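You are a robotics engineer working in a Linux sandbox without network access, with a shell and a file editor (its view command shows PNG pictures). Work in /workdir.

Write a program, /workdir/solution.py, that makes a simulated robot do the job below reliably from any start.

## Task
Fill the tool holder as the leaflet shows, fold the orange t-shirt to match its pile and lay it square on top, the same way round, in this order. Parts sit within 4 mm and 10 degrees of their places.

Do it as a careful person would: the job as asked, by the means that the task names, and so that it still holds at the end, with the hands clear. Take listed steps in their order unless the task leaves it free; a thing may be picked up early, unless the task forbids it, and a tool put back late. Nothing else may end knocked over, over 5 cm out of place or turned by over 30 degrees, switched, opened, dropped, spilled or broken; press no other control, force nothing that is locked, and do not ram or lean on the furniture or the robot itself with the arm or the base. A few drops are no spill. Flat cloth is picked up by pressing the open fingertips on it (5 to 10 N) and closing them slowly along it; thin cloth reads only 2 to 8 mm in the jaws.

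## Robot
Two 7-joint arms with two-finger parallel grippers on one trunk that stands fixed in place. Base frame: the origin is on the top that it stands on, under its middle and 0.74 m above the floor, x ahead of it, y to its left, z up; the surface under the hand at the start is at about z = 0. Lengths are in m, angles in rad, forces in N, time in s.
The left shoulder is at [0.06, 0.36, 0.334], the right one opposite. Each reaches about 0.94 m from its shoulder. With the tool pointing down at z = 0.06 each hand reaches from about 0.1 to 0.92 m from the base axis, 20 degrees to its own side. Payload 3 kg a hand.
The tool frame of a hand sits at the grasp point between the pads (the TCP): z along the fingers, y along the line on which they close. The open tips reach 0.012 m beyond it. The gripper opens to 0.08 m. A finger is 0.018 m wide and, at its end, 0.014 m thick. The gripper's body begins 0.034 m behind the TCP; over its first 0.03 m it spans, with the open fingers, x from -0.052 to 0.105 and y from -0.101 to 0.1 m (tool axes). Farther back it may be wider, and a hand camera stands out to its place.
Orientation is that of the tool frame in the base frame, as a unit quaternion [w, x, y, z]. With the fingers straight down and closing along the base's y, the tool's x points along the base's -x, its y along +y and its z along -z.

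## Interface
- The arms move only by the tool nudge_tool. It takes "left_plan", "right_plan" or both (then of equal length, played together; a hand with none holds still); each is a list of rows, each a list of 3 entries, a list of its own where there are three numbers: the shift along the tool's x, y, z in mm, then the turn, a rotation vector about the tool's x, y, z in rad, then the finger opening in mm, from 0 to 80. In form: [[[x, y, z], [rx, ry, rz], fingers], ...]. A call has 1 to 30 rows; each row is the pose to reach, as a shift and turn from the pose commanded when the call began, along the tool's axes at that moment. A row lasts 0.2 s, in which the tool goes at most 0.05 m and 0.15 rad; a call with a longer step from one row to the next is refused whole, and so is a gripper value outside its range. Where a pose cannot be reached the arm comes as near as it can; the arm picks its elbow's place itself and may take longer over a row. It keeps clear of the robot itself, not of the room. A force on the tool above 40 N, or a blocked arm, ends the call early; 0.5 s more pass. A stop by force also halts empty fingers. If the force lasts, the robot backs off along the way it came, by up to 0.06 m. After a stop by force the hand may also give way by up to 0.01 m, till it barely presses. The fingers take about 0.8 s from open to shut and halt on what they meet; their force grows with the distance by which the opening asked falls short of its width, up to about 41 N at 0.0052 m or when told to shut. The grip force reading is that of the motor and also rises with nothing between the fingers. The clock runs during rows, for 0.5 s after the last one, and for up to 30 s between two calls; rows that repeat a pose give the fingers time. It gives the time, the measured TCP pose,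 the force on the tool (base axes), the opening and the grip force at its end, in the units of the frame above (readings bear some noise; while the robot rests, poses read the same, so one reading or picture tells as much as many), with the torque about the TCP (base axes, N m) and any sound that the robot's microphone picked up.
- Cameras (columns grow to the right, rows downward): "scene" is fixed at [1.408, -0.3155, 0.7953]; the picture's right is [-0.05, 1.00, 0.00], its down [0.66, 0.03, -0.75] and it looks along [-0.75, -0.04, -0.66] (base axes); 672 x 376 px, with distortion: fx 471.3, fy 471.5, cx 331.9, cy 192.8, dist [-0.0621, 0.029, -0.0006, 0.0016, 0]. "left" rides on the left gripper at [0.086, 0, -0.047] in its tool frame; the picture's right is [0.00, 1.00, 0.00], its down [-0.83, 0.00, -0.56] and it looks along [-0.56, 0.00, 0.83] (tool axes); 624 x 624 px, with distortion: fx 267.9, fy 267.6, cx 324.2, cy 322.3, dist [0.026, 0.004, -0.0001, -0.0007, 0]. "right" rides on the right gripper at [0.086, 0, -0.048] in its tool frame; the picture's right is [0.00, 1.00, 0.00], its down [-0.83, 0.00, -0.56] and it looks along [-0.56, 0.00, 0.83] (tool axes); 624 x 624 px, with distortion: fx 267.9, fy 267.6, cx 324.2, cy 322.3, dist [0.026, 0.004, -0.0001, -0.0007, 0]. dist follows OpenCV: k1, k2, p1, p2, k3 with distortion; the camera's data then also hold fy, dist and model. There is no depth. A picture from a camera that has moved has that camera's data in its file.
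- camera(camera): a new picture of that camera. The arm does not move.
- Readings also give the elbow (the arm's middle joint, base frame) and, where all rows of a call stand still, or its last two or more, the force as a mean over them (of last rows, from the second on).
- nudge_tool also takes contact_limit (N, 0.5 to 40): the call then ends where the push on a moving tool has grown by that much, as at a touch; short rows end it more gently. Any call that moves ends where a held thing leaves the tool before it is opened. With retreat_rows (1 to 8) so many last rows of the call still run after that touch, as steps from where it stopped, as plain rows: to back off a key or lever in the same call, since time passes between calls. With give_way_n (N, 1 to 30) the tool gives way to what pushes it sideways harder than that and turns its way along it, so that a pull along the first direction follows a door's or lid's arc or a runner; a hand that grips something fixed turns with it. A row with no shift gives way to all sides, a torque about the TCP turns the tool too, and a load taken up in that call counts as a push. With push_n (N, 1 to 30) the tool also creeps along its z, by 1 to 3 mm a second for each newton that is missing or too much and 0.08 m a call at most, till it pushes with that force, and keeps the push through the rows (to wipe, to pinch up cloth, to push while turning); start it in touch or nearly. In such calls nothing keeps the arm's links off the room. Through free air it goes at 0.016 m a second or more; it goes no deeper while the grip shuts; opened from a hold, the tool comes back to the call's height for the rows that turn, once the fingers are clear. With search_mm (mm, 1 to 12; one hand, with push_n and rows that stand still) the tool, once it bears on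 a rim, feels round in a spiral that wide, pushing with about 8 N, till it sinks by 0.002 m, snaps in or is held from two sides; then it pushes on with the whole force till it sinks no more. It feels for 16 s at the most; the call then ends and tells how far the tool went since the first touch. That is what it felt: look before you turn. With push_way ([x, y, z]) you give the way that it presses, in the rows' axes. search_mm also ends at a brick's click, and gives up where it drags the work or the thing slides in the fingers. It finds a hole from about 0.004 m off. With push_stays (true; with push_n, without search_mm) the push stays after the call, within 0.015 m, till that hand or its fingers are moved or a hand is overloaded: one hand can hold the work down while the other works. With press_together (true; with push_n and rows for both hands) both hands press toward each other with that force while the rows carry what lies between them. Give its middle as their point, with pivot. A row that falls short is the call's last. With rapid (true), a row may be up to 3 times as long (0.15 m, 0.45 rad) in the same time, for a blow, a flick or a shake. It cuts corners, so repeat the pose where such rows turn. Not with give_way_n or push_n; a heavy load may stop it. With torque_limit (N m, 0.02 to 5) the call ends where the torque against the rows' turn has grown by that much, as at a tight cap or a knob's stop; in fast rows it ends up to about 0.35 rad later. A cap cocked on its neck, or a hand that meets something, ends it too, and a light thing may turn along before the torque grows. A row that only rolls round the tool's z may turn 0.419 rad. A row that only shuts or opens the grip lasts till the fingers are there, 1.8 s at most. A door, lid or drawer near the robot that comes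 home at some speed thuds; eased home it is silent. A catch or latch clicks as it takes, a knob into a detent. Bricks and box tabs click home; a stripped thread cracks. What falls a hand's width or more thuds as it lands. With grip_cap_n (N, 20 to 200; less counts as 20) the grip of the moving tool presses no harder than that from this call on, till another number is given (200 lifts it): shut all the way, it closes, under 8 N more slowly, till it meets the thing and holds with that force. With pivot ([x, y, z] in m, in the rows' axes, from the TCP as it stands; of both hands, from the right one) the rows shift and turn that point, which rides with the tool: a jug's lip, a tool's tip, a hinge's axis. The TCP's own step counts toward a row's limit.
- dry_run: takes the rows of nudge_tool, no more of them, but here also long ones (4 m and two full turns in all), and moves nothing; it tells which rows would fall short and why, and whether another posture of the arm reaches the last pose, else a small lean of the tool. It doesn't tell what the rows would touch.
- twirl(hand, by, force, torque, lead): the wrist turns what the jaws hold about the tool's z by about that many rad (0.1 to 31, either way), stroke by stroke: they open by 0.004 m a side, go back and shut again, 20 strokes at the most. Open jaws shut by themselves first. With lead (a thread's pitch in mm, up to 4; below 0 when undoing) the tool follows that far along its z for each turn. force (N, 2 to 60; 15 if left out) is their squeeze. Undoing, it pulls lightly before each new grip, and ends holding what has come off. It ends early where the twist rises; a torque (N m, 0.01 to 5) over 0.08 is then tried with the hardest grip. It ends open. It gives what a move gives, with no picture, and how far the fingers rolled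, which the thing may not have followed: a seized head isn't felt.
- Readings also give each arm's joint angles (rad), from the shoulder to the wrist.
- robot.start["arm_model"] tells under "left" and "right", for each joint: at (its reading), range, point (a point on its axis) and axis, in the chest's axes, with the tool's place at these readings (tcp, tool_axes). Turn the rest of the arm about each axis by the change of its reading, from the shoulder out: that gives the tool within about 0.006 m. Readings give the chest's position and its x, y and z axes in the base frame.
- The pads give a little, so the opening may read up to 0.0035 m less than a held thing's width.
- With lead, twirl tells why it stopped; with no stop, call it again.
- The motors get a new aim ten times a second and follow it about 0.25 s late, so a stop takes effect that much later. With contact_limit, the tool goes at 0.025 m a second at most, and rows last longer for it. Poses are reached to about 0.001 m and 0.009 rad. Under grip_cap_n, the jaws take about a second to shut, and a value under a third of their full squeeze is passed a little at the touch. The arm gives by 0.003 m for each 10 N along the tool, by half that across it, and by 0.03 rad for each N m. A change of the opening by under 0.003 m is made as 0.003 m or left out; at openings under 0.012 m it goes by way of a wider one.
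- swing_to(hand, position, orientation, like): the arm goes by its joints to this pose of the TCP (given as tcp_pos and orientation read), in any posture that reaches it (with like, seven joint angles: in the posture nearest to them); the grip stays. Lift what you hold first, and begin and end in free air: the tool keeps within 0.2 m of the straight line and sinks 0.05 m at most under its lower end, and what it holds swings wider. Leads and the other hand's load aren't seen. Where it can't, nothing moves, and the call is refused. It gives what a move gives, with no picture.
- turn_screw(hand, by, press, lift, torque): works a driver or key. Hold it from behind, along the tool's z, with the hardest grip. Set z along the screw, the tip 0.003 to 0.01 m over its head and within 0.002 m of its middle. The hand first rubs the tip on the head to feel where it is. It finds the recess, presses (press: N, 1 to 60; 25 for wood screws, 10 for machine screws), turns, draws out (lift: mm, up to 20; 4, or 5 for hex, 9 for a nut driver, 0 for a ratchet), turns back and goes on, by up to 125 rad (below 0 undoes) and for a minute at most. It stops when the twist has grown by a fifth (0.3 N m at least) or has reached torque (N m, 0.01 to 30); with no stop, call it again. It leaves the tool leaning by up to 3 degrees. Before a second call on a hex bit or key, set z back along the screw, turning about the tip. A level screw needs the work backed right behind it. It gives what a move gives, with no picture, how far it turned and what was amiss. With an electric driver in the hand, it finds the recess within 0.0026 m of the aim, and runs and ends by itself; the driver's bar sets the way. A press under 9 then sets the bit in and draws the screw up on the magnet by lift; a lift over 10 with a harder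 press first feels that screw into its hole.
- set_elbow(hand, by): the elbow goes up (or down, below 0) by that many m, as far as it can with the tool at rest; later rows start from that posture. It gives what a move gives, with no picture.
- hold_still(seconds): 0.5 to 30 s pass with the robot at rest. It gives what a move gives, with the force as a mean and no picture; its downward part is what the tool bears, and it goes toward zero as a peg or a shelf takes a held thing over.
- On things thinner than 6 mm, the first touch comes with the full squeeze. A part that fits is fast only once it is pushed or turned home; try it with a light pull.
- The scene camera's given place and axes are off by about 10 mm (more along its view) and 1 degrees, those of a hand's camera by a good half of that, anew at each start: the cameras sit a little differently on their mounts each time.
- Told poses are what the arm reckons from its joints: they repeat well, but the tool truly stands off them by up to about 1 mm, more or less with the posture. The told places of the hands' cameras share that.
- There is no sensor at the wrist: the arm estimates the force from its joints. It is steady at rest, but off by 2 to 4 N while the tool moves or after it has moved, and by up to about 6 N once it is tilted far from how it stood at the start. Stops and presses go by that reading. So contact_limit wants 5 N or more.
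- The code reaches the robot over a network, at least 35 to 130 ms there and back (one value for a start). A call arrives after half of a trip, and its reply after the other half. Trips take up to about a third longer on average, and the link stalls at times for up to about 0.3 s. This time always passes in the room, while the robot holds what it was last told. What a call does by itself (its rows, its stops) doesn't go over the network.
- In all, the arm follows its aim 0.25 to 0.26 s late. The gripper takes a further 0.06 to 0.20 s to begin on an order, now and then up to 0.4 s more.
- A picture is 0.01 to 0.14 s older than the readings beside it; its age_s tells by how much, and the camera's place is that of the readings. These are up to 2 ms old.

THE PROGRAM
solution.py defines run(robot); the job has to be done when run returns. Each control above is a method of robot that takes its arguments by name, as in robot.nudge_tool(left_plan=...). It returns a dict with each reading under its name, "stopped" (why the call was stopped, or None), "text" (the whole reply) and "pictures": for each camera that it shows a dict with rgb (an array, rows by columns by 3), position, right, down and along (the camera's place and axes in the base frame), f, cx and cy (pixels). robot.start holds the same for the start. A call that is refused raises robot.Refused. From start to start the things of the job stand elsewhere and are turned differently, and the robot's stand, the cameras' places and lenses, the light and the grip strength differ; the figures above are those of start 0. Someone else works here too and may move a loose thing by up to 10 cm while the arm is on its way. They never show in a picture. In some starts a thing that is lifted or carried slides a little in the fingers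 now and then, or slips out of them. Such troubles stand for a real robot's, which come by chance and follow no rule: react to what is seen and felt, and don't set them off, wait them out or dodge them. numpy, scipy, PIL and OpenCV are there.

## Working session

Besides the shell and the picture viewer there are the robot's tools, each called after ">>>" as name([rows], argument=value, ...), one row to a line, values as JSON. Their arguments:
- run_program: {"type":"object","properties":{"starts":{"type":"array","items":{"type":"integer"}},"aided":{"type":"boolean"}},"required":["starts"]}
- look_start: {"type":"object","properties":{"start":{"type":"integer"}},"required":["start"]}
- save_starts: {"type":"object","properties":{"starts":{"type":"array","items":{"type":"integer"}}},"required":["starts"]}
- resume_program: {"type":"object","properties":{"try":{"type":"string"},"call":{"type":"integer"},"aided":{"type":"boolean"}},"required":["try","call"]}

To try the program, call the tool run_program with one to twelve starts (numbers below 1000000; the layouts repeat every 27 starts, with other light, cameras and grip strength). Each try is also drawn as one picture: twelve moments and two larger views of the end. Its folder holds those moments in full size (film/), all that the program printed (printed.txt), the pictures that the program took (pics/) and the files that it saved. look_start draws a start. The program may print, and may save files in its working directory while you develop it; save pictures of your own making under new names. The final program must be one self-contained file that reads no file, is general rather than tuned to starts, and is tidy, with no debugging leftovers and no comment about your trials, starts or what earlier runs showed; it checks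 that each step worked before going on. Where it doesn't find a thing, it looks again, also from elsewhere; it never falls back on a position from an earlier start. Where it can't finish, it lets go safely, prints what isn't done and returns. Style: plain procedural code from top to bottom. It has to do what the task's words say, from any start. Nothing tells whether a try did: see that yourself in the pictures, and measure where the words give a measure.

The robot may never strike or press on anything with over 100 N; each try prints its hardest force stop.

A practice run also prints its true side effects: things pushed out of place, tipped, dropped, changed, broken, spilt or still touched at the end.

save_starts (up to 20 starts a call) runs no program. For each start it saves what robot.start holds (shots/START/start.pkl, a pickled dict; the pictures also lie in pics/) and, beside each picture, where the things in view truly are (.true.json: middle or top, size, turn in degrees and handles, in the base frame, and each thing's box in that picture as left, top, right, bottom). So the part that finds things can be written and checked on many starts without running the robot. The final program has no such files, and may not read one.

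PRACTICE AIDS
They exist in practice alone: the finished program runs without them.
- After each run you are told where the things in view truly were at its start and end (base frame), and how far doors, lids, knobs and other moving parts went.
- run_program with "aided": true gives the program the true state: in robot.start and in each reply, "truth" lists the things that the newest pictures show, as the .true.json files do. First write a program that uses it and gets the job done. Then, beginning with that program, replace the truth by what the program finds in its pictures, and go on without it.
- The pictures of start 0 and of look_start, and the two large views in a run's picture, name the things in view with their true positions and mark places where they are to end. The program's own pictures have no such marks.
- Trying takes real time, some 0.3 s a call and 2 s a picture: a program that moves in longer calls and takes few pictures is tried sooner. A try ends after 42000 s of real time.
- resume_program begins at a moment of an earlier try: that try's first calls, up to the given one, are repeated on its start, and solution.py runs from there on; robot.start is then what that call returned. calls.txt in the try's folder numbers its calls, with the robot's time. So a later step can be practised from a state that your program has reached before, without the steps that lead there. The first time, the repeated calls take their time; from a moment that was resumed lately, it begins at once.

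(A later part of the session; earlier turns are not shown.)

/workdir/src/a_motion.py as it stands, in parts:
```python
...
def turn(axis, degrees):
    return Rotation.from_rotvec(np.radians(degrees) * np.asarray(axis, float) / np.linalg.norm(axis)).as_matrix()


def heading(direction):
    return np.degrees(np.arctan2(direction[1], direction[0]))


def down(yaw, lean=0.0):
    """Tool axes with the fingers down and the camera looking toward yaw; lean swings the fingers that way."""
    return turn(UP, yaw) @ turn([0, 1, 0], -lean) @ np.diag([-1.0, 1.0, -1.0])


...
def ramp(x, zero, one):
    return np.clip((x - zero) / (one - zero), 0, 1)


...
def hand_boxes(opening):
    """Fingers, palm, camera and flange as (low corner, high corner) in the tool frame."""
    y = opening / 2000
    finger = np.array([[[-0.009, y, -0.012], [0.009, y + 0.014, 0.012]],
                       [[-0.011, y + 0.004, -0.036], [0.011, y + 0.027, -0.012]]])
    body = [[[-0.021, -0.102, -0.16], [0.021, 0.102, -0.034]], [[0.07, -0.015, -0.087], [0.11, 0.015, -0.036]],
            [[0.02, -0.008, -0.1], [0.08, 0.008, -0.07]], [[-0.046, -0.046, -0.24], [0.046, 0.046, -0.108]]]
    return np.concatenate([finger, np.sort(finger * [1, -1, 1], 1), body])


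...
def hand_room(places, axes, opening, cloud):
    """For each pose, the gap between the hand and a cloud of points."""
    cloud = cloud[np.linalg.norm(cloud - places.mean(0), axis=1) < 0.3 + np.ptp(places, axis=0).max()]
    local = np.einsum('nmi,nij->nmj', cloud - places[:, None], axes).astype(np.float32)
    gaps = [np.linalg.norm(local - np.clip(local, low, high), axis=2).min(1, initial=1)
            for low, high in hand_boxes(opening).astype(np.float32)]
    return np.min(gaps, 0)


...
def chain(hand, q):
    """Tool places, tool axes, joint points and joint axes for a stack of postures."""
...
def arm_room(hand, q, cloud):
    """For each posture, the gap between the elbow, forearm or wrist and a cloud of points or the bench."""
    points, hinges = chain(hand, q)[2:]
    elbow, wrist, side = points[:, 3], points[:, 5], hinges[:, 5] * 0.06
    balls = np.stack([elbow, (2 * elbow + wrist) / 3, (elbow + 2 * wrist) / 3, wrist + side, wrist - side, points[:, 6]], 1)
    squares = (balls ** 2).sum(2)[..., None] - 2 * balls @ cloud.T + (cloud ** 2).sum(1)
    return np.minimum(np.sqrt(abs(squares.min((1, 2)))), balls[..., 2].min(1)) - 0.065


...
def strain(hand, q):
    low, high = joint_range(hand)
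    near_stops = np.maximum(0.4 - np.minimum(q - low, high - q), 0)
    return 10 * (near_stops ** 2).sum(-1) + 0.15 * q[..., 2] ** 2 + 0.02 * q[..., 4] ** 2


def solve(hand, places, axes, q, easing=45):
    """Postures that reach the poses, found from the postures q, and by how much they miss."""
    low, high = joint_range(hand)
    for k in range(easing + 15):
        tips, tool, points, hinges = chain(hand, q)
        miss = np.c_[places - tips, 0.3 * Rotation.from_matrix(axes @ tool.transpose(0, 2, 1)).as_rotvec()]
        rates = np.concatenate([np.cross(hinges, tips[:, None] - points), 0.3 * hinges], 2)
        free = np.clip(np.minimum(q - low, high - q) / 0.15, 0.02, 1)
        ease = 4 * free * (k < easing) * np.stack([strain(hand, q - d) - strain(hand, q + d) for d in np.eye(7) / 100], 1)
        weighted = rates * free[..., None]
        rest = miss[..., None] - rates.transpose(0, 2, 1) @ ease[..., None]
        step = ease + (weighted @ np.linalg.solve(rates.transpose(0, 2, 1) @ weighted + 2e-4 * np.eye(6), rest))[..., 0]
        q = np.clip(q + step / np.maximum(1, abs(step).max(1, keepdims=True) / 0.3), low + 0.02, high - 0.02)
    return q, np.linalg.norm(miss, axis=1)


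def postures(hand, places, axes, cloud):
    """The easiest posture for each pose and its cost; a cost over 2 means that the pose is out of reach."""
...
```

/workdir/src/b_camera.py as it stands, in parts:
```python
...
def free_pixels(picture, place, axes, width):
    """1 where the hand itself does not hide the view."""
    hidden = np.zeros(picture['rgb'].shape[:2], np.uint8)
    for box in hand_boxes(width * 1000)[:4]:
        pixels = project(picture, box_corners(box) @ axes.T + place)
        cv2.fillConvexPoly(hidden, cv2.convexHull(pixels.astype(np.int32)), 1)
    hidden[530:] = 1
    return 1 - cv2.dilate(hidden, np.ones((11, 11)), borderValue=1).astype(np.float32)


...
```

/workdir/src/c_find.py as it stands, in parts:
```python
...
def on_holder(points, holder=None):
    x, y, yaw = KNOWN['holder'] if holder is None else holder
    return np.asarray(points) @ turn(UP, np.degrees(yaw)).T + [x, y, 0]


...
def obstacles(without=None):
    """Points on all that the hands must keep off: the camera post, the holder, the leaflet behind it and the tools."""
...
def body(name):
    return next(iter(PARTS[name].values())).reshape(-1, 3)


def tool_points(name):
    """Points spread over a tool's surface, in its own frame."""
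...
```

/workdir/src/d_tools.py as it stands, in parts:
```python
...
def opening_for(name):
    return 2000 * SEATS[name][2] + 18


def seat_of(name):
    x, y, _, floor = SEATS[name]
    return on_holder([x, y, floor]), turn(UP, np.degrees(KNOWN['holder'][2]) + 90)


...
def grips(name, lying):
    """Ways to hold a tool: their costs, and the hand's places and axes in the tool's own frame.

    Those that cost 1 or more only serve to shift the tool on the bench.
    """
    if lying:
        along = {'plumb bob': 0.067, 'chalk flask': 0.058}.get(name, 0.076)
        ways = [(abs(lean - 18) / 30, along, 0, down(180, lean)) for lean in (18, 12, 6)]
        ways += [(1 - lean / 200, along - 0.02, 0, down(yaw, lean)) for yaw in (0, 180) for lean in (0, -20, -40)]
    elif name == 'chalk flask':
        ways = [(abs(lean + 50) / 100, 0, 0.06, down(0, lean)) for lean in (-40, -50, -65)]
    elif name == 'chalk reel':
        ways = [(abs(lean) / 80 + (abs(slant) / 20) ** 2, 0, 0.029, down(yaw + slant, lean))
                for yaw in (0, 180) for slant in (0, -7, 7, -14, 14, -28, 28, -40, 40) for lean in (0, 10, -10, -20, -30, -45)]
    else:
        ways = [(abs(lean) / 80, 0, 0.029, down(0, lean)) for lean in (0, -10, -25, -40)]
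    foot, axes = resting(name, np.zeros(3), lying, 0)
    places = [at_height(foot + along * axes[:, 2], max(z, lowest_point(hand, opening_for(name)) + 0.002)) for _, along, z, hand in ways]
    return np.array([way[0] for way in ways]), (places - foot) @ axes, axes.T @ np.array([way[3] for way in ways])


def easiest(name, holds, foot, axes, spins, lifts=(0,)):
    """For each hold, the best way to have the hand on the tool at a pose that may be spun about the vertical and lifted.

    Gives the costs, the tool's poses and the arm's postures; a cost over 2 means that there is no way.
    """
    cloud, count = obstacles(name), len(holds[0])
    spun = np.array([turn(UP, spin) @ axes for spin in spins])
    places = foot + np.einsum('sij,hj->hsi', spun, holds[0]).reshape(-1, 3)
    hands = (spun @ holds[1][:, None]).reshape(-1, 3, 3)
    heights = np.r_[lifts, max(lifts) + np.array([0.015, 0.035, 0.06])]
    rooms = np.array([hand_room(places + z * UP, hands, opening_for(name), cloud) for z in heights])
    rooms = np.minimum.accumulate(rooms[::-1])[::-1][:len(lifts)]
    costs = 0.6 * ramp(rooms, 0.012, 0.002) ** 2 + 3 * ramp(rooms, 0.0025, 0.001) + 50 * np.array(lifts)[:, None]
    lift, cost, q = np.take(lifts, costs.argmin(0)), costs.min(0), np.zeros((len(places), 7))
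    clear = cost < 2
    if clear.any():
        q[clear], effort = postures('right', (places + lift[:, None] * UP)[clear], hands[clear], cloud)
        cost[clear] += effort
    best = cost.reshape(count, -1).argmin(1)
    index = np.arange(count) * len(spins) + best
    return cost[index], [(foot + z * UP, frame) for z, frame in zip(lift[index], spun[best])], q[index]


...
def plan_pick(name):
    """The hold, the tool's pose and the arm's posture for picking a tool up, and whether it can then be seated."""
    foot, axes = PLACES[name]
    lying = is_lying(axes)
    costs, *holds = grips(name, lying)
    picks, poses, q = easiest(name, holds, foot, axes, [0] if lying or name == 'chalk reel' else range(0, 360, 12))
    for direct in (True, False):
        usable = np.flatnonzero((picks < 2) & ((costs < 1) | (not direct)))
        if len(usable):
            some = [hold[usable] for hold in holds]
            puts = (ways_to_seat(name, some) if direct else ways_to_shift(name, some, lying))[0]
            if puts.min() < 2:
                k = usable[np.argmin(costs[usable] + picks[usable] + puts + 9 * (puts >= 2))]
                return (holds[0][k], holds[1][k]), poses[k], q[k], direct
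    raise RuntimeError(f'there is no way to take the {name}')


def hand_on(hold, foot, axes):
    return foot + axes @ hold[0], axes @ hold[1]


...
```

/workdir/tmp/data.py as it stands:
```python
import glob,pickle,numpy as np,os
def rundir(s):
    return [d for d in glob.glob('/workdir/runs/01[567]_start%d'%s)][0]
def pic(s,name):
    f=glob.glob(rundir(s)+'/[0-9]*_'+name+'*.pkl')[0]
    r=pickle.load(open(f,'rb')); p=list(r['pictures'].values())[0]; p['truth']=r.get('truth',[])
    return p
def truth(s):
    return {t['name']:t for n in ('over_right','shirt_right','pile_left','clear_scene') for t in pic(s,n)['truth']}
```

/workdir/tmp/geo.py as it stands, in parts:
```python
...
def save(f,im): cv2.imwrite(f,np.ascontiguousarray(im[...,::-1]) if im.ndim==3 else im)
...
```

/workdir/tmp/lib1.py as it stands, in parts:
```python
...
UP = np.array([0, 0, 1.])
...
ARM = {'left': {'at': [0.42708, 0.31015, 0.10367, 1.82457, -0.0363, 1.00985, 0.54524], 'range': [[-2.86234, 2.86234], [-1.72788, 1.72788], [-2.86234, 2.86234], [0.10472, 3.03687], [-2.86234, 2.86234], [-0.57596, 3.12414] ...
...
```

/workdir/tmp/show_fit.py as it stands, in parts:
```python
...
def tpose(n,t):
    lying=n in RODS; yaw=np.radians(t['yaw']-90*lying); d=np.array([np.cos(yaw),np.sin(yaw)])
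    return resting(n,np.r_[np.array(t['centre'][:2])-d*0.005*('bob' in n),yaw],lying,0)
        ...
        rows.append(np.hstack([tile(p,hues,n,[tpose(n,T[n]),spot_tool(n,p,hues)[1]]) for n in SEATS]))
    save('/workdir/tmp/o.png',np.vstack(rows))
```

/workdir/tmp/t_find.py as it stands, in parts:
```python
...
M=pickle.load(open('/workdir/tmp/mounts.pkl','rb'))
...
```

```bash
cd /workdir; cat > tmp/t_seat.py <<'E'
import sys; sys.path.insert(0,'/workdir/tmp')
from t_find import *; from show_fit import tpose; from lib1 import ARM
exec(open('/workdir/src/d_tools.py').read())
KNOWN['arms']=ARM; NOW['chest position']=np.array([0,0,0.334])
np.set_printoptions(linewidth=200,suppress=True,precision=2)
s=int(sys.argv[1]); T=truth(s); KNOWN['holder']=M[s][6:]; PLACES.update({n:tpose(n,T[n]) for n in SEATS})
for n in RODS:
    costs,*holds=grips(n,True); foot,axes=seat_of(n); cloud=obstacles(n)
    for spin in range(0,360,8):
        place,H=hand_on((holds[0][0],holds[1][0]),foot,turn(UP,spin)@axes); y=heading(np.cross(H[:,1],UP))
        if not 100<y<170: continue
        rooms=[hand_room(place[None]+z*UP,H[None],opening_for(n),cloud)[0]*1000 for z in (0,0.01,0.02,0.04,0.08)]
        q,c=postures('right',place[None],H[None],cloud)
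        print(n,round(y),np.array(rooms).round(1),c,q[0],'strain %.2f room %.3f miss %.4f'%(strain('right',q[0]),arm_room('right',q,cloud)[0],np.linalg.norm(chain('right',q)[0][0]-place)))
    PLACES[n]=seat_of(n)
E
python3 tmp/t_seat.py 2; grep -h "above right" runs/028_start2/printed.txt
```

```text
white crayon 135 [17.7 19.8 24.8 34.7 55.4] [2.61] [-0.24  0.74  0.01  1.86 -2.38  0.83 -0.39] strain 0.11 room 0.000 miss 0.0000
white crayon 143 [10.  13.8 19.8 29.1 50.7] [2.73] [ 0.24  0.83 -0.53  1.83 -2.54  0.6   0.03] strain 0.23 room -0.000 miss 0.0000
white crayon 151 [ 0.9  4.8  9.4 18.7 39.1] [3.82] [ 0.14  0.79 -0.43  1.86 -2.8   0.65  0.12] strain 1.33 room 0.000 miss 0.0000
white crayon 159 [ 0.   0.   0.8  8.2 24.3] [119.36] [ 0.52  1.02 -0.84  1.87 -2.84  0.66  0.67] strain 1.71 room -0.001 miss 0.0100
white crayon 167 [ 0.   0.   0.   1.1 15.5] [81.9] [-0.93  0.85  0.6   1.87  2.84  0.66 -0.37] strain 1.66 room -0.041 miss 0.0068
white crayon 103 [21.7 31.7 41.7 61.7 89.3] [2.55] [-0.04  0.87 -0.07  1.64 -1.6   1.1  -0.66] strain 0.05 room -0.000 miss 0.0000
white crayon 111 [21.9 31.9 41.8 58.4 78.8] [2.56] [-0.06  0.82 -0.07  1.72 -1.77  1.   -0.6 ] strain 0.06 room -0.000 miss 0.0000
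white crayon 119 [21.8 31.8 38.2 49.4 68.6] [2.56] [-0.1   0.79 -0.07  1.79 -1.95  0.93 -0.53] strain 0.08 room 0.000 miss 0.0000
white crayon 127 [20.8 26.9 30.2 41.  61. ] [2.59] [-0.15  0.76 -0.05  1.83 -2.16  0.87 -0.46] strain 0.09 room -0.000 miss 0.0000
black crayon 135 [16.  19.1 23.6 33.8 54.8] [2.59] [-0.2   0.66  0.03  2.02 -2.36  0.91 -0.35] strain 0.11 room 0.000 miss 0.0000
black crayon 143 [10.2 14.3 19.9 29.2 50.8] [2.69] [ 0.32  0.75 -0.53  1.99 -2.51  0.68  0.03] strain 0.19 room -0.000 miss 0.0000
black crayon 151 [ 1.1  2.8  9.2 18.3 39.2] [3.55] [ 0.29  0.73 -0.52  2.02 -2.76  0.71  0.16] strain 1.05 room -0.000 miss 0.0000
black crayon 159 [ 0.   0.   0.   7.9 23.9] [84.93] [ 0.58  0.91 -0.82  2.03 -2.84  0.72  0.57] strain 1.71 room -0.000 miss 0.0086
black crayon 167 [ 0.   0.   0.   0.  14.7] [105.18] [-1.29  1.06  0.95  2.03  2.84  0.72 -0.78] strain 1.74 room -0.055 miss 0.0108
black crayon 103 [21.8 23.8 23.9 29.8 47.9] [2.55] [ 0.08  0.8  -0.14  1.79 -1.55  1.09 -0.59] strain 0.05 room -0.000 miss 0.0000
black crayon 111 [21.7 26.9 27.  32.8 50.3] [2.56] [-0.04  0.75 -0.04  1.87 -1.77  1.07 -0.54] strain 0.06 room 0.000 miss 0.0000
black crayon 119 [21.8 29.6 29.7 35.3 52.4] [2.57] [-0.07  0.71 -0.03  1.93 -1.95  1.   -0.48] strain 0.08 room 0.000 miss 0.0000
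black crayon 127 [21.6 27.4 30.8 37.9 54.5] [2.59] [-0.12  0.68 -0.02  1.98 -2.15  0.94 -0.41] strain 0.09 room -0.000 miss 0.0000
plumb bob 135 [ 8.4 15.3 19.2 29.4 48.3] [2.61] [-0.15  0.62  0.05  2.14 -2.34  1.   -0.3 ] strain 0.11 room -0.013 miss 0.0000
plumb bob 143 [ 3.7  9.7 13.1 24.1 43.6] [2.65] [-0.02  0.61 -0.11  2.16 -2.51  0.91 -0.17] strain 0.15 room -0.013 miss 0.0000
plumb bob 151 [ 0.   0.   5.2 14.5 33.4] [3.2] [ 0.5   0.75 -0.63  2.15 -2.68  0.76  0.24] strain 0.70 room -0.013 miss 0.0000
plumb bob 159 [ 0.   0.   0.   2.3 21.8] [32.51] [ 0.75  0.94 -0.87  2.16 -2.84  0.76  0.61] strain 1.72 room -0.013 miss 0.0035
plumb bob 167 [ 0.   0.   0.   0.  11.3] [92.02] [-1.63  1.58  1.15  2.16  2.84  0.76 -1.4 ] strain 2.45 room -0.031 miss 0.0106
plumb bob 103 [ 8.8 18.8 24.9 27.  41.7] [2.55] [ 0.13  0.75 -0.12  1.91 -1.55  1.14 -0.51] strain 0.05 room -0.013 miss 0.0000
plumb bob 111 [ 8.7 18.7 28.4 30.4 44.8] [2.56] [ 0.13  0.71 -0.14  1.98 -1.71  1.06 -0.45] strain 0.06 room -0.013 miss 0.0000
plumb bob 119 [ 8.7 18.7 28.7 33.7 47.9] [2.58] [-0.03  0.67 -0.    2.05 -1.94  1.07 -0.41] strain 0.08 room -0.013 miss 0.0000
plumb bob 127 [ 9.3 17.8 25.4 33.4 51. ] [2.59] [-0.07  0.65  0.01  2.1  -2.13  1.03 -0.35] strain 0.09 room -0.013 miss 0.0000
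above right uvz [ 0.109  -0.928   0.1315] F [1.1, -0.7, -0.6] w 0.0185 g 22.0 q [-0.246, 0.632, 0.017, 1.904, -2.334, 0.78, -0.461]
above right uvz [ 0.1095 -0.8813  0.1313] F [0.1, -1.1, 1.2] w 0.0185 g 21.9 q [-0.229, 0.552, 0.056, 2.059, -2.337, 0.867, -0.415]
above right uvz [ 0.109  -0.8304  0.1246] F [1.5, -0.3, -1.7] w 0.0286 g 22.2 q [-0.206, 0.487, 0.099, 2.203, -2.306, 0.953, -0.379]
```

```bash
cd /workdir; python3 - <<'E'
s=open('src/a_motion.py').read()
s=s.replace("""    points, hinges = chain(hand, q)[2:]
    elbow, wrist, side = points[:, 3], points[:, 5], hinges[:, 5] * 0.06
    balls = np.stack([elbow, (2 * elbow + wrist) / 3, (elbow + 2 * wrist) / 3, wrist + side, wrist - side, points[:, 6]], 1)
""","""    tips, tool, points, hinges = chain(hand, q)
    elbow, wrist, side = points[:, 3], points[:, 5], hinges[:, 5] * 0.06
    balls = np.stack([elbow, (2 * elbow + wrist) / 3, (elbow + 2 * wrist) / 3, wrist + side, wrist - side,
                      tips - 0.21 * tool[:, :, 2]], 1)
""")
open('src/a_motion.py','w').write(s)
E
python3 tmp/t_plan.py
```

```text
 0 | 1.0 0.1 y-140 l 18 y  71 d 1 | 0.0 0.1 y-147 l 18 y  79 d 1 | 0.9 0.1 y-126 l 18 y  79 d 1 | 0.0 0.3 y 118 l-50 y  87 d 5 | 0.0 0.5 y -41 l 10 y -52 d 1 | 0.0 0.3 y -86 l -0 y -81 d 3 8s
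 1 | NO WAY                      | 0.0 0.1 y-142 l 18 y  79 d 1 | 0.6 0.1 y-136 l 18 y  79 d 1 | 0.0 0.3 y 110 l-50 y  87 d 5 |*0.2 0.0 y 128 l-45 y 127 d 0 | 0.0 0.3 y-178 l -0 y -81 d 3 7s
 2 | 0.2 0.1 y-135 l 18 y  71 d 1 | 0.1 0.1 y-137 l 18 y  79 d 1 | 0.3 0.1 y-138 l 18 y  79 d 1 | 0.0 0.3 y 121 l-50 y  87 d 5 | 0.0 0.5 y -44 l 10 y -52 d 1 | 0.0 0.3 y  20 l -0 y -81 d 3 8s
 3 | 0.2 0.1 y-140 l 18 y  87 d 1 | NO WAY                      | 0.4 0.1 y-145 l 18 y  79 d 1 | 0.1 0.3 y 178 l-50 y  87 d 5 | 0.0 0.5 y -49 l 10 y -52 d 1 | 0.0 0.3 y-105 l -0 y -81 d 3 7s
 4 | 0.3 0.1 y-133 l 18 y  79 d 1 | 0.0 0.1 y-147 l 18 y  79 d 1 | 1.3 0.1 y-127 l 18 y  79 d 1 | 0.0 0.3 y-179 l-50 y  87 d 5 | 0.4 0.7 y 139 l-20 y 135 d 7 | 0.0 0.3 y -80 l -0 y -81 d 3 8s
 5 | 0.3 0.1 y-133 l 18 y  71 d 1 | 0.1 0.1 y-135 l 18 y  79 d 1 | 0.6 0.1 y-132 l 18 y  79 d 1 | 0.0 0.3 y 117 l-50 y  87 d 5 | 0.0 0.5 y -40 l 10 y -52 d 1 | 0.0 0.3 y -84 l -0 y -81 d 3 8s
 6 | 0.4 0.1 y-135 l 18 y  79 d 1 | 0.1 0.1 y-136 l 18 y  79 d 1 | 0.2 0.4 y-145 l  6 y 127 d 5 | 0.1 0.3 y 134 l-50 y  87 d 5 |*0.4 0.1 y 154 l-45 y 148 d 0 | 0.1 0.3 y-162 l -0 y 167 d 3 8s
 7 | 0.3 0.1 y-147 l 18 y  71 d 1 | 1.3 0.1 y-141 l 18 y  79 d 1 |*0.4 0.0 y-137 l-40 y-120 d12 | 0.0 0.3 y 123 l-50 y  87 d 5 | 0.0 0.7 y 119 l-20 y 135 d 7 | 0.0 0.3 y -76 l -0 y -81 d 3 6s
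 8 | 0.2 0.1 y-146 l 18 y  71 d 1 | 0.0 0.1 y-143 l 18 y  79 d 1 | 0.5 0.1 y-143 l 18 y  79 d 1 | 0.0 0.3 y 127 l-50 y  87 d 5 | 0.0 0.7 y 128 l-20 y 135 d 7 | 0.0 0.3 y -72 l -0 y -81 d 3 8s
 9 | 0.1 0.1 y-139 l 18 y  79 d 1 | 0.1 0.1 y-131 l 18 y  79 d 1 | 0.2 0.4 y-141 l  6 y 127 d 5 | 0.0 0.3 y 115 l-50 y  87 d 5 | 0.0 0.5 y -57 l 10 y -52 d 1 | 0.0 0.3 y -96 l -0 y -81 d 3 8s
10 | 0.1 0.1 y-140 l 18 y  95 d 1 | 0.2 0.1 y-115 l 18 y  79 d 1 | 0.4 0.4 y-132 l  6 y 127 d 5 | 0.0 0.3 y 126 l-50 y  87 d 5 | 0.0 0.5 y -43 l 10 y -52 d 1 | 0.0 0.3 y 166 l -0 y -81 d 3 8s
11 | NO WAY                      | NO WAY                      | 1.0 0.2 y-130 l 12 y 127 d 1 | 0.1 0.3 y 178 l-50 y  87 d 5 | 0.4 0.7 y 123 l-20 y 135 d 7 | 0.0 0.3 y  33 l -0 y -81 d 3 5s
12 | NO WAY                      | 0.1 0.1 y-131 l 18 y  79 d 1 | 0.3 0.1 y-136 l 18 y  79 d 1 | 0.0 0.3 y 118 l-50 y  87 d 5 | 0.0 0.5 y -40 l 10 y -52 d 1 | 0.0 0.3 y -90 l -0 y -81 d 3 7s
13 | 0.3 0.1 y-142 l 18 y 103 d 1 | NO WAY                      | NO WAY                      | 0.1 0.3 y  93 l-50 y  87 d 5 | 0.0 0.5 y -34 l 10 y -52 d 1 | 0.0 0.3 y  27 l -0 y -81 d 3 5s
14 | 0.5 0.1 y-129 l 18 y 103 d 1 | 0.3 0.1 y-124 l 18 y  79 d 1 | 0.1 0.1 y-150 l 18 y  79 d 1 | 0.0 0.3 y-139 l-40 y -41 d 5 | 0.0 0.7 y 139 l-20 y 135 d 7 | 0.0 0.3 y -99 l -0 y -81 d 3 8s
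15 | 0.5 0.1 y-142 l 18 y  71 d 1 | 0.2 0.1 y-143 l 18 y  79 d 1 | NO WAY                      | 0.0 0.3 y 103 l-50 y  87 d 5 |*0.0 0.0 y 127 l-30 y 127 d 0 | 0.0 0.3 y -76 l -0 y -81 d 3 7s
16 | 0.4 0.1 y-136 l 18 y  71 d 1 | 0.0 0.1 y-140 l 18 y  79 d 1 |*0.1 0.0 y-137 l-40 y-120 d12 | 0.0 0.3 y 108 l-50 y  87 d 5 | 0.7 0.7 y 130 l-20 y 135 d 7 | 0.0 0.3 y 166 l -0 y -81 d 3 7s
17 | 0.1 0.1 y-135 l 18 y  71 d 1 | 0.1 0.1 y-159 l 18 y  79 d 1 | 0.4 0.1 y-149 l 18 y  79 d 1 | 0.0 0.3 y 108 l-50 y  87 d 5 | 0.0 0.7 y 135 l-20 y 135 d 7 | 0.0 0.3 y  16 l -0 y -81 d 3 8s
18 | 0.8 0.1 y-129 l 18 y  71 d 1 | 0.0 0.1 y-163 l 18 y  79 d 1 | 0.7 0.1 y-135 l 18 y  79 d 1 | 0.0 0.3 y 128 l-50 y  87 d 5 | 0.2 0.7 y 125 l-20 y 135 d 7 | 0.0 0.3 y -99 l -0 y -81 d 3 8s
19 | 0.7 0.1 y-126 l 18 y  71 d 1 | NO WAY                      | 0.9 0.2 y-130 l 12 y 127 d 1 | 0.0 0.3 y 112 l-50 y  87 d 5 | 0.0 0.5 y -44 l 10 y -52 d 1 | 0.0 0.3 y -97 l -0 y -81 d 3 7s
20 | NO WAY                      | 0.1 0.1 y-128 l 18 y  79 d 1 | 0.5 0.1 y-134 l 18 y  79 d 1 | 0.1 0.3 y 169 l-50 y  87 d 5 | 0.5 0.7 y 124 l-20 y 135 d 7 | 0.0 0.3 y -92 l -0 y -81 d 3 7s
21 |*0.1 0.2 y  42 l-20 y  45 d 8 | 0.3 0.1 y-121 l 18 y  79 d 1 | 0.6 0.1 y-135 l 18 y  79 d 1 | 0.0 0.3 y 123 l-50 y  87 d 5 |*0.0 0.0 y 138 l-30 y 127 d 0 | 0.0 0.3 y 163 l -0 y -81 d 3 7s
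22 | 0.2 0.1 y-143 l 18 y  79 d 1 | 0.6 0.1 y-123 l 18 y  79 d 1 | 0.8 0.4 y-136 l  6 y 127 d 5 | 0.0 0.3 y 140 l-50 y  87 d 5 |*0.0 0.0 y 136 l-45 y 127 d 0 | 0.0 0.3 y  14 l -0 y 167 d 3 8s
23 | NO WAY                      | 0.1 0.1 y-138 l 18 y  79 d 1 | 0.4 0.1 y-136 l 18 y  79 d 1 | 0.0 0.3 y  99 l-50 y  87 d 5 | 0.0 0.7 y 143 l-20 y 135 d 7 | 0.0 0.3 y  29 l -0 y -81 d 3 7s
24 | NO WAY                      | 0.3 0.1 y-118 l 18 y  79 d 1 | 0.6 0.1 y-132 l 18 y  79 d 1 | 0.0 0.3 y 103 l-50 y  87 d 5 |*0.1 0.0 y 127 l-45 y 134 d 0 | 0.0 0.3 y  26 l -0 y -81 d 3 7s
25 |*0.4 0.1 y  41 l-20 y  60 d 8 | 0.0 0.1 y-151 l 18 y  79 d 1 | 0.3 0.1 y-140 l 18 y  79 d 1 | 0.0 0.3 y 110 l-50 y  87 d 5 | 0.2 0.5 y 132 l-10 y 128 d 1 | 0.0 0.3 y 165 l -0 y -81 d 3 7s
```

```bash
cd /workdir; cat > tmp/t_lay.py <<'E'
import sys; sys.path.insert(0,'/workdir/tmp')
from t_find import *; from show_fit import tpose; from geo import save
ims=[]
for s in map(int,sys.argv[1:]):
    T=truth(s); KNOWN['holder']=M[s][6:]; P={n:tpose(n,T[n]) for n in SEATS}
    im=np.full((400,330,3),255,np.uint8); R=turn(UP,np.degrees(M[s][8]))
    px=lambda p:np.round((((p-np.r_[M[s][6:8],0])@R)[:,:2]*[800,-800]+[30,230])).astype(np.int32)
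    cv2.polylines(im,[px(on_holder(np.array([[-1,-1,1],[1,-1,1],[1,1,1],[-1,1,1]])*BLOCK))],True,(150,100,0),1)
    for n,c in zip(SEATS,[(170,170,170),(0,0,0),(200,170,0),(0,0,255),(255,0,0),(0,160,0)]):
        cv2.fillConvexPoly(im,cv2.convexHull(px(body(n)@P[n][1].T+P[n][0])),c)
    C={n:tool_points(n)@P[n][1].T+P[n][0] for n in P}
    gaps=[min(np.linalg.norm(C[a][:,None]-C[b],axis=2).min() for b in list(SEATS)[i+1:]) for i,a in enumerate(RODS)]
    cv2.putText(im,'%d %s'%(s,np.round(np.array(gaps)*1000)),(5,390),0,0.5,(0,0,0),1); ims.append(im)
while len(ims)%5: ims.append(ims[0]*0)
save('tmp/o.png',np.vstack([np.hstack(ims[i:i+5]) for i in range(0,len(ims),5)]))
E
python3 tmp/t_lay.py 1 3 11 12 13 15 19 20 23 24
```

```text
(no output)
```

View /workdir/tmp/o.png

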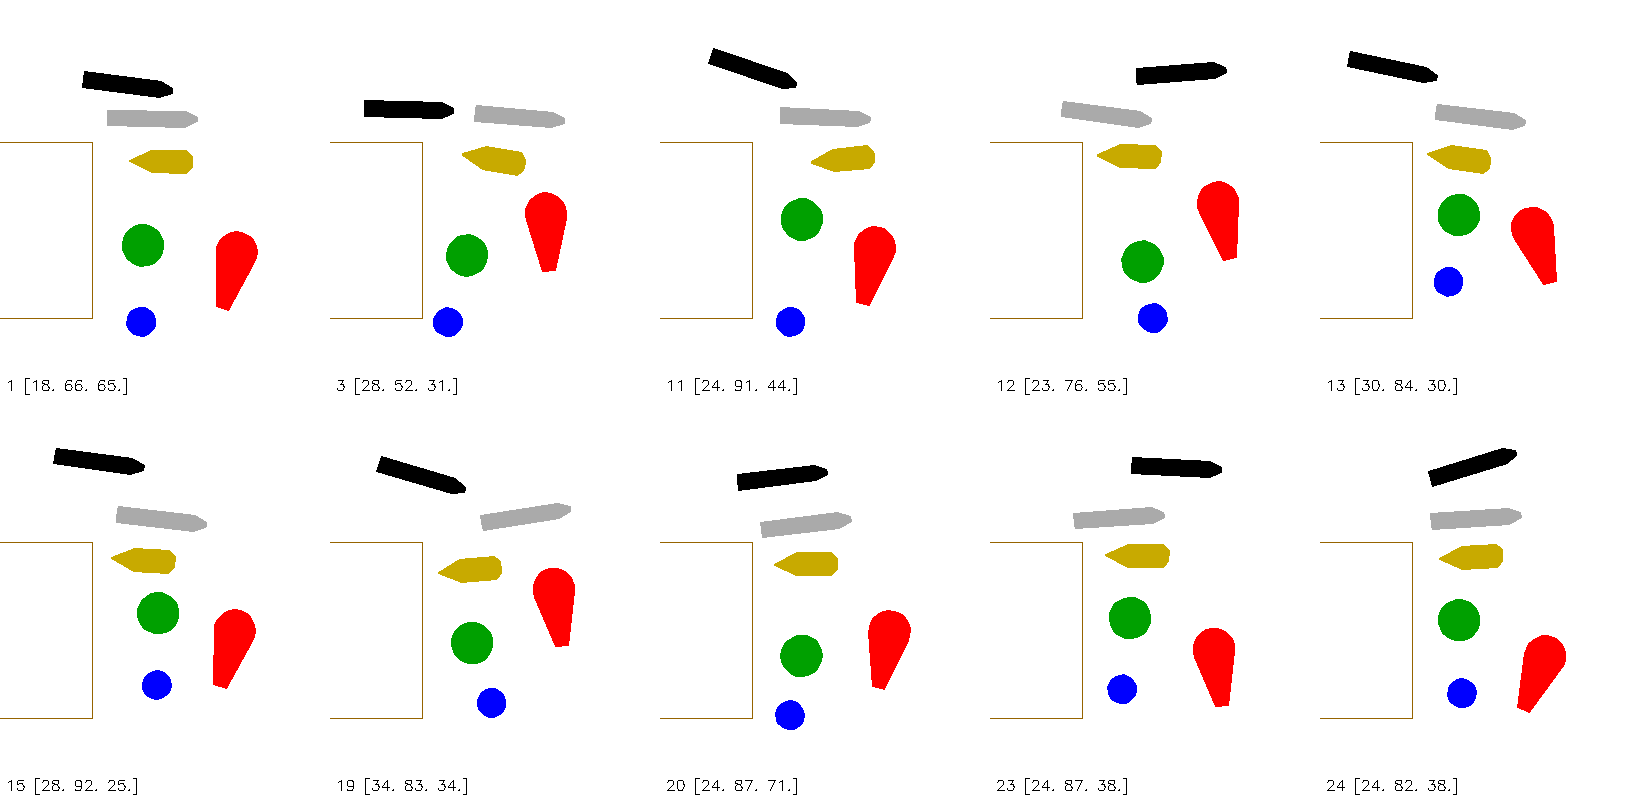

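```bash
cd /workdir; python3 - <<'E'
s=open('src/a_motion.py').read()
s=s.replace("""    finger = np.array([[[-0.009, y, -0.012], [0.009, y + 0.014, 0.012]],
                       [[-0.011, y + 0.004, -0.036], [0.011, y + 0.027, -0.012]]])
""","""    finger = np.array([[[-0.009, y, -0.009], [0.009, y + 0.014, 0.012]],
                       [[-0.01, y + 0.002, -0.02], [0.01, y + 0.02, -0.009]],
                       [[-0.011, y + 0.004, -0.036], [0.011, y + 0.027, -0.02]]])
""")
s=s.replace('''    """For each pose, the gap between the hand and a cloud of points."""
    cloud = cloud[np.linalg.norm(cloud - places.mean(0), axis=1) < 0.3 + np.ptp(places, axis=0).max()]
    local = np.einsum('nmi,nij->nmj', cloud - places[:, None], axes).astype(np.float32)
    gaps = [np.linalg.norm(local - np.clip(local, low, high), axis=2).min(1, initial=1)
            for low, high in hand_boxes(opening).astype(np.float32)]
    return np.min(gaps, 0)
''','''    """For each pose, the gap between the hand and a cloud of points; below 0 where they overlap."""
    cloud = cloud[np.linalg.norm(cloud - places.mean(0), axis=1) < 0.27 + np.ptp(places, axis=0).max()]
    local = ((cloud - places[:, None]) @ axes).astype(np.float32).transpose(2, 0, 1)
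    gaps = [np.max([np.maximum(a - x, x - b) for x, a, b in zip(local, low, high)], 0).min(1, initial=1)
            for low, high in hand_boxes(opening).astype(np.float32)]
    return np.min(gaps, 0)
''')
open('src/a_motion.py','w').write(s)
s=open('src/b_camera.py').read()
s=s.replace("hand_boxes(width * 1000)[:4]","hand_boxes(width * 1000)[:6]")
open('src/b_camera.py','w').write(s)
s=open('src/d_tools.py').read()
s=s.replace("return 2000 * SEATS[name][2] + 18","return 2300 * SEATS[name][2] + 7")
s=s.replace("""        along = {'plumb bob': 0.067, 'chalk flask': 0.058}.get(name, 0.076)
        ways = [(abs(lean - 18) / 30, along, 0, down(180, lean)) for lean in (18, 12, 6)]
        ways += [(1 - lean / 200, along - 0.02, 0, down(yaw, lean)) for yaw in (0, 180) for lean in (0, -20, -40)]
""","""        spots = {'plumb bob': (0.066, 0.06, 0.04), 'chalk flask': (0.058, 0.035, 0.015)}.get(name, (0.076, 0.089, 0.05, 0.02))
        ways = [(abs(lean - 18) / 40 + 0.1 * k, along, 0, down(180, lean)) for k, along in enumerate(spots[:2]) for lean in (18, 12, 6)]
        ways += [(1 - lean / 200 + abs(slant) / 50, along, 0, down(yaw + slant, lean))
                 for along in spots for yaw in (0, 180) for slant in (0, -15, 15) for lean in (0, -20, -40)]
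""")
s=s.replace("costs = 0.6 * ramp(rooms, 0.012, 0.002) ** 2 + 3 * ramp(rooms, 0.0025, 0.001) + 50 * np.array(lifts)[:, None]",
"costs = np.interp(rooms, [-0.02, 0, 0.003, 0.008, 0.025], [12, 2, 0.6, 0.15, 0]) + 50 * np.array(lifts)[:, None]")
open('src/d_tools.py','w').write(s)
E
python3 tmp/t_plan.py $(seq 0 12) > tmp/p1.txt & python3 tmp/t_plan.py $(seq 13 25) > tmp/p2.txt; wait; cat tmp/p1.txt tmp/p2.txt
```

```text
 0 | 0.2 0.1 y-140 l 18 y  87 d 1 | 0.0 0.2 y-147 l 18 y 103 d 1 | 1.0 0.3 y-126 l 18 y  95 d 1 | 0.0 0.5 y-158 l-50 y  87 d 5 | 0.0 0.6 y -41 l 10 y -52 d 1 | 0.1 0.4 y -98 l -0 y -81 d 3 7s
 1 | 0.7 0.1 y-136 l 18 y  87 d 1 | 0.1 0.2 y-142 l 18 y 103 d 1 | 0.6 0.3 y-136 l 18 y  95 d 1 | 0.0 0.4 y-154 l-40 y 135 d 3 |*0.3 0.0 y 128 l-45 y 127 d 0 | 0.1 0.4 y  14 l -0 y -81 d 3 6s
 2 | 0.3 0.1 y-135 l 18 y  87 d 1 | 0.2 0.2 y-137 l 18 y 103 d 1 | 0.4 0.3 y-138 l 18 y  95 d 1 | 0.0 0.5 y-179 l-50 y  87 d 5 | 0.1 0.6 y -44 l 10 y -52 d 1 | 0.1 0.4 y  20 l -0 y -81 d 3 6s
 3 | 0.3 0.2 y-140 l 18 y  95 d 1 | 0.4 0.1 y-137 l 18 y 111 d 1 | 0.5 0.3 y-145 l 18 y  95 d 1 | 0.1 0.4 y-158 l-40 y 135 d 3 | 0.0 0.6 y -49 l 10 y -52 d 1 | 0.1 0.4 y-105 l -0 y -81 d 3 6s
 4 | 0.3 0.1 y-133 l 18 y  87 d 1 | 0.1 0.2 y-147 l 18 y 103 d 1 | 1.4 0.3 y-127 l 18 y  95 d 1 | 0.2 0.5 y-179 l-50 y  87 d 5 | 0.5 0.9 y 139 l-20 y 135 d 7 | 0.1 0.4 y -80 l -0 y -81 d 3 7s
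 5 | 0.3 0.1 y-133 l 18 y  71 d 1 | 0.2 0.2 y-135 l 18 y 103 d 1 | 0.8 0.3 y-132 l 18 y  95 d 1 | 0.1 0.5 y-159 l-50 y  87 d 5 | 0.1 0.6 y -40 l 10 y -52 d 1 | 0.1 0.4 y 180 l -0 y -81 d 3 6s
 6 | 0.4 0.1 y-135 l 18 y  87 d 1 | 0.2 0.2 y-136 l 18 y 103 d 1 | 0.3 0.6 y-145 l  6 y 127 d 5 | 0.1 0.4 y 158 l-40 y 135 d 3 |*0.7 0.1 y 154 l-45 y 148 d 0 | 0.2 0.4 y-102 l -0 y 167 d 3 7s
 7 | 0.3 0.1 y-147 l 18 y  71 d 1 | 0.3 0.1 y-141 l 18 y 111 d 1 | 0.9 0.6 y-137 l  6 y 127 d 5 | 0.0 0.5 y-153 l-50 y  87 d 5 | 0.1 0.9 y 119 l-20 y 135 d 7 | 0.1 0.4 y  20 l -0 y -81 d 3 6s
 8 | 0.2 0.1 y-146 l 18 y  87 d 1 | 0.0 0.2 y-143 l 18 y 103 d 1 | 0.6 0.3 y-143 l 18 y  95 d 1 | 0.0 0.5 y-173 l-50 y  87 d 5 | 0.1 0.9 y 128 l-20 y 135 d 7 | 0.1 0.4 y  24 l -0 y -81 d 3 7s
 9 | 0.2 0.1 y-139 l 18 y  87 d 1 | 0.1 0.2 y-131 l 18 y 103 d 1 | 0.3 0.6 y-141 l  6 y 127 d 5 | 0.1 0.5 y-173 l-50 y  87 d 5 | 0.0 0.6 y -57 l 10 y -52 d 1 | 0.1 0.4 y  12 l -0 y -81 d 3 6s
10 | 0.3 0.2 y-140 l 18 y 103 d 1 | 0.2 0.2 y-115 l 18 y 103 d 1 | 0.5 0.6 y-132 l  6 y 127 d 5 | 0.1 0.4 y 126 l-40 y 135 d 3 | 0.0 0.6 y -43 l 10 y -52 d 1 | 0.1 0.4 y -86 l -0 y -81 d 3 6s
11 | 0.5 0.1 y-138 l 18 y  87 d 1 | 0.8 0.1 y-154 l 18 y 111 d 1 | 1.1 0.4 y-130 l 12 y 127 d 3 | 0.1 0.4 y-158 l-40 y 135 d 3 | 0.5 0.9 y 123 l-20 y 135 d 7 | 0.1 0.4 y  33 l -0 y -81 d 3 6s
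12 | 0.6 0.1 y-143 l 18 y  87 d 1 | 0.1 0.2 y-131 l 18 y 103 d 1 | 0.4 0.3 y-136 l 18 y  95 d 1 | 0.0 0.5 y-170 l-50 y  87 d 5 | 0.0 0.6 y -40 l 10 y -52 d 1 | 0.1 0.4 y -90 l -0 y -81 d 3 6s
13 | 0.2 0.2 y-142 l 18 y 111 d 1 |*0.3 0.0 y  48 l-20 y  60 d 8 | 0.6 0.3 y-143 l 18 y  95 d 1 | 0.1 0.4 y-135 l-40 y 135 d 3 | 0.1 0.6 y -34 l 10 y -52 d 1 | 0.1 0.4 y  27 l -0 y -81 d 3 6s
14 | 0.5 0.2 y-129 l 18 y 103 d 1 | 0.3 0.2 y-124 l 18 y 103 d 1 | 0.2 0.3 y-150 l 18 y  95 d 1 | 0.1 0.4 y-127 l-40 y 135 d 3 | 0.1 0.9 y 139 l-20 y 135 d 7 | 0.1 0.4 y -99 l -0 y -81 d 3 6s
15 | 0.2 0.2 y-142 l 18 y  71 d 1 | 0.1 0.1 y-143 l 18 y 111 d 1 |*0.5 0.1 y-139 l-20 y-135 d12 | 0.1 0.5 y-137 l-50 y  87 d 5 | 0.1 1.8 y 127 l-30 y 142 d 3 | 0.1 0.4 y  32 l -0 y -81 d 3 6s
16 | 0.3 0.2 y-136 l 18 y  95 d 1 | 0.0 0.2 y-140 l 18 y 103 d 1 | 0.7 0.3 y-137 l 18 y  95 d 1 | 0.1 0.4 y 132 l-40 y 135 d 3 | 0.7 0.9 y 130 l-20 y 135 d 7 | 0.1 0.4 y-110 l -0 y -81 d 3 6s
17 | 0.1 0.2 y-135 l 18 y  95 d 1 | 0.1 0.2 y-159 l 18 y 103 d 1 | 0.3 0.3 y-149 l 18 y  95 d 1 | 0.0 0.4 y-156 l-40 y 135 d 3 | 0.1 0.9 y 135 l-20 y 135 d 7 | 0.1 0.4 y  16 l -0 y -81 d 3 6s
18 | 0.7 0.1 y-129 l 18 y  87 d 1 | 0.1 0.2 y-163 l 18 y 103 d 1 | 0.8 0.3 y-135 l 18 y  95 d 1 | 0.0 0.5 y-172 l-50 y  87 d 5 | 0.2 0.9 y 125 l-20 y 135 d 7 | 0.1 0.4 y -99 l -0 y -81 d 3 6s
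19 | 0.8 0.1 y-126 l 18 y  87 d 1 | 0.7 0.1 y-152 l 18 y 111 d 1 | 0.7 0.6 y-130 l  6 y 127 d 5 | 0.0 0.5 y-152 l-50 y  87 d 5 | 0.0 0.6 y -44 l 10 y -52 d 1 | 0.1 0.4 y -97 l -0 y -81 d 3 6s
20 | 0.5 0.2 y-128 l 18 y  95 d 1 | 0.2 0.2 y-128 l 18 y 103 d 1 | 0.5 0.3 y-134 l 18 y  95 d 1 | 0.1 0.4 y-155 l-40 y 135 d 3 | 0.5 0.9 y 124 l-20 y 135 d 7 | 0.1 0.4 y-104 l -0 y -81 d 3 6s
21 | 1.1 0.1 y-138 l 18 y  87 d 1 | 0.3 0.2 y-121 l 18 y 103 d 1 | 0.6 0.3 y-135 l 18 y  95 d 1 | 0.0 0.5 y-165 l-50 y  87 d 5 | 0.0 1.8 y 138 l-30 y 142 d 3 | 0.1 0.4 y -89 l -0 y -81 d 3 6s
22 | 0.3 0.1 y-143 l 18 y  87 d 1 | 0.6 0.2 y-123 l 18 y 103 d 1 | 0.8 0.6 y-136 l  6 y 127 d 5 | 0.1 0.5 y-160 l-50 y  87 d 5 | 0.3 1.8 y 136 l-30 y 142 d 3 | 0.1 0.4 y  14 l -0 y 167 d 3 6s
23 | 0.6 0.1 y-131 l 18 y 103 d 1 | 0.1 0.2 y-138 l 18 y 103 d 1 | 0.4 0.3 y-136 l 18 y  95 d 1 | 0.1 0.4 y-141 l-40 y 135 d 3 | 0.1 0.9 y 143 l-20 y 135 d 7 | 0.1 0.4 y  29 l -0 y -81 d 3 6s
24 | 0.7 0.2 y-131 l 18 y  95 d 1 | 0.3 0.2 y-118 l 18 y 103 d 1 | 0.7 0.3 y-132 l 18 y  95 d 1 | 0.0 0.4 y-137 l-40 y 135 d 3 |*0.3 0.0 y 127 l-45 y 134 d 0 | 0.1 0.4 y  26 l -0 y -81 d 3 7s
25 | 0.4 0.1 y-139 l 18 y  87 d 1 | 0.1 0.2 y-151 l 18 y 103 d 1 | 0.4 0.3 y-140 l 18 y  95 d 1 | 0.1 0.5 y-166 l-50 y  87 d 5 | 0.3 0.6 y 132 l-10 y 128 d 1 | 0.1 0.4 y  69 l -0 y -81 d 3 7s
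```

```bash
cd /workdir; python3 - <<'E'
s=open('src/d_tools.py').read()
s=s.replace("""            if puts.min() < 2:
                k = usable[np.argmin(costs[usable] + picks[usable] + puts + 9 * (puts >= 2))]
""","""            if puts.min() < 1.4:
                k = usable[np.argmin(costs[usable] + picks[usable] + puts + 9 * (puts >= 1.4))]
""")
open('src/d_tools.py','w').write(s)
E
cat src/[a-d]_*.py tmp/dev_gather.py > solution.py
```

```text
(no output)
```

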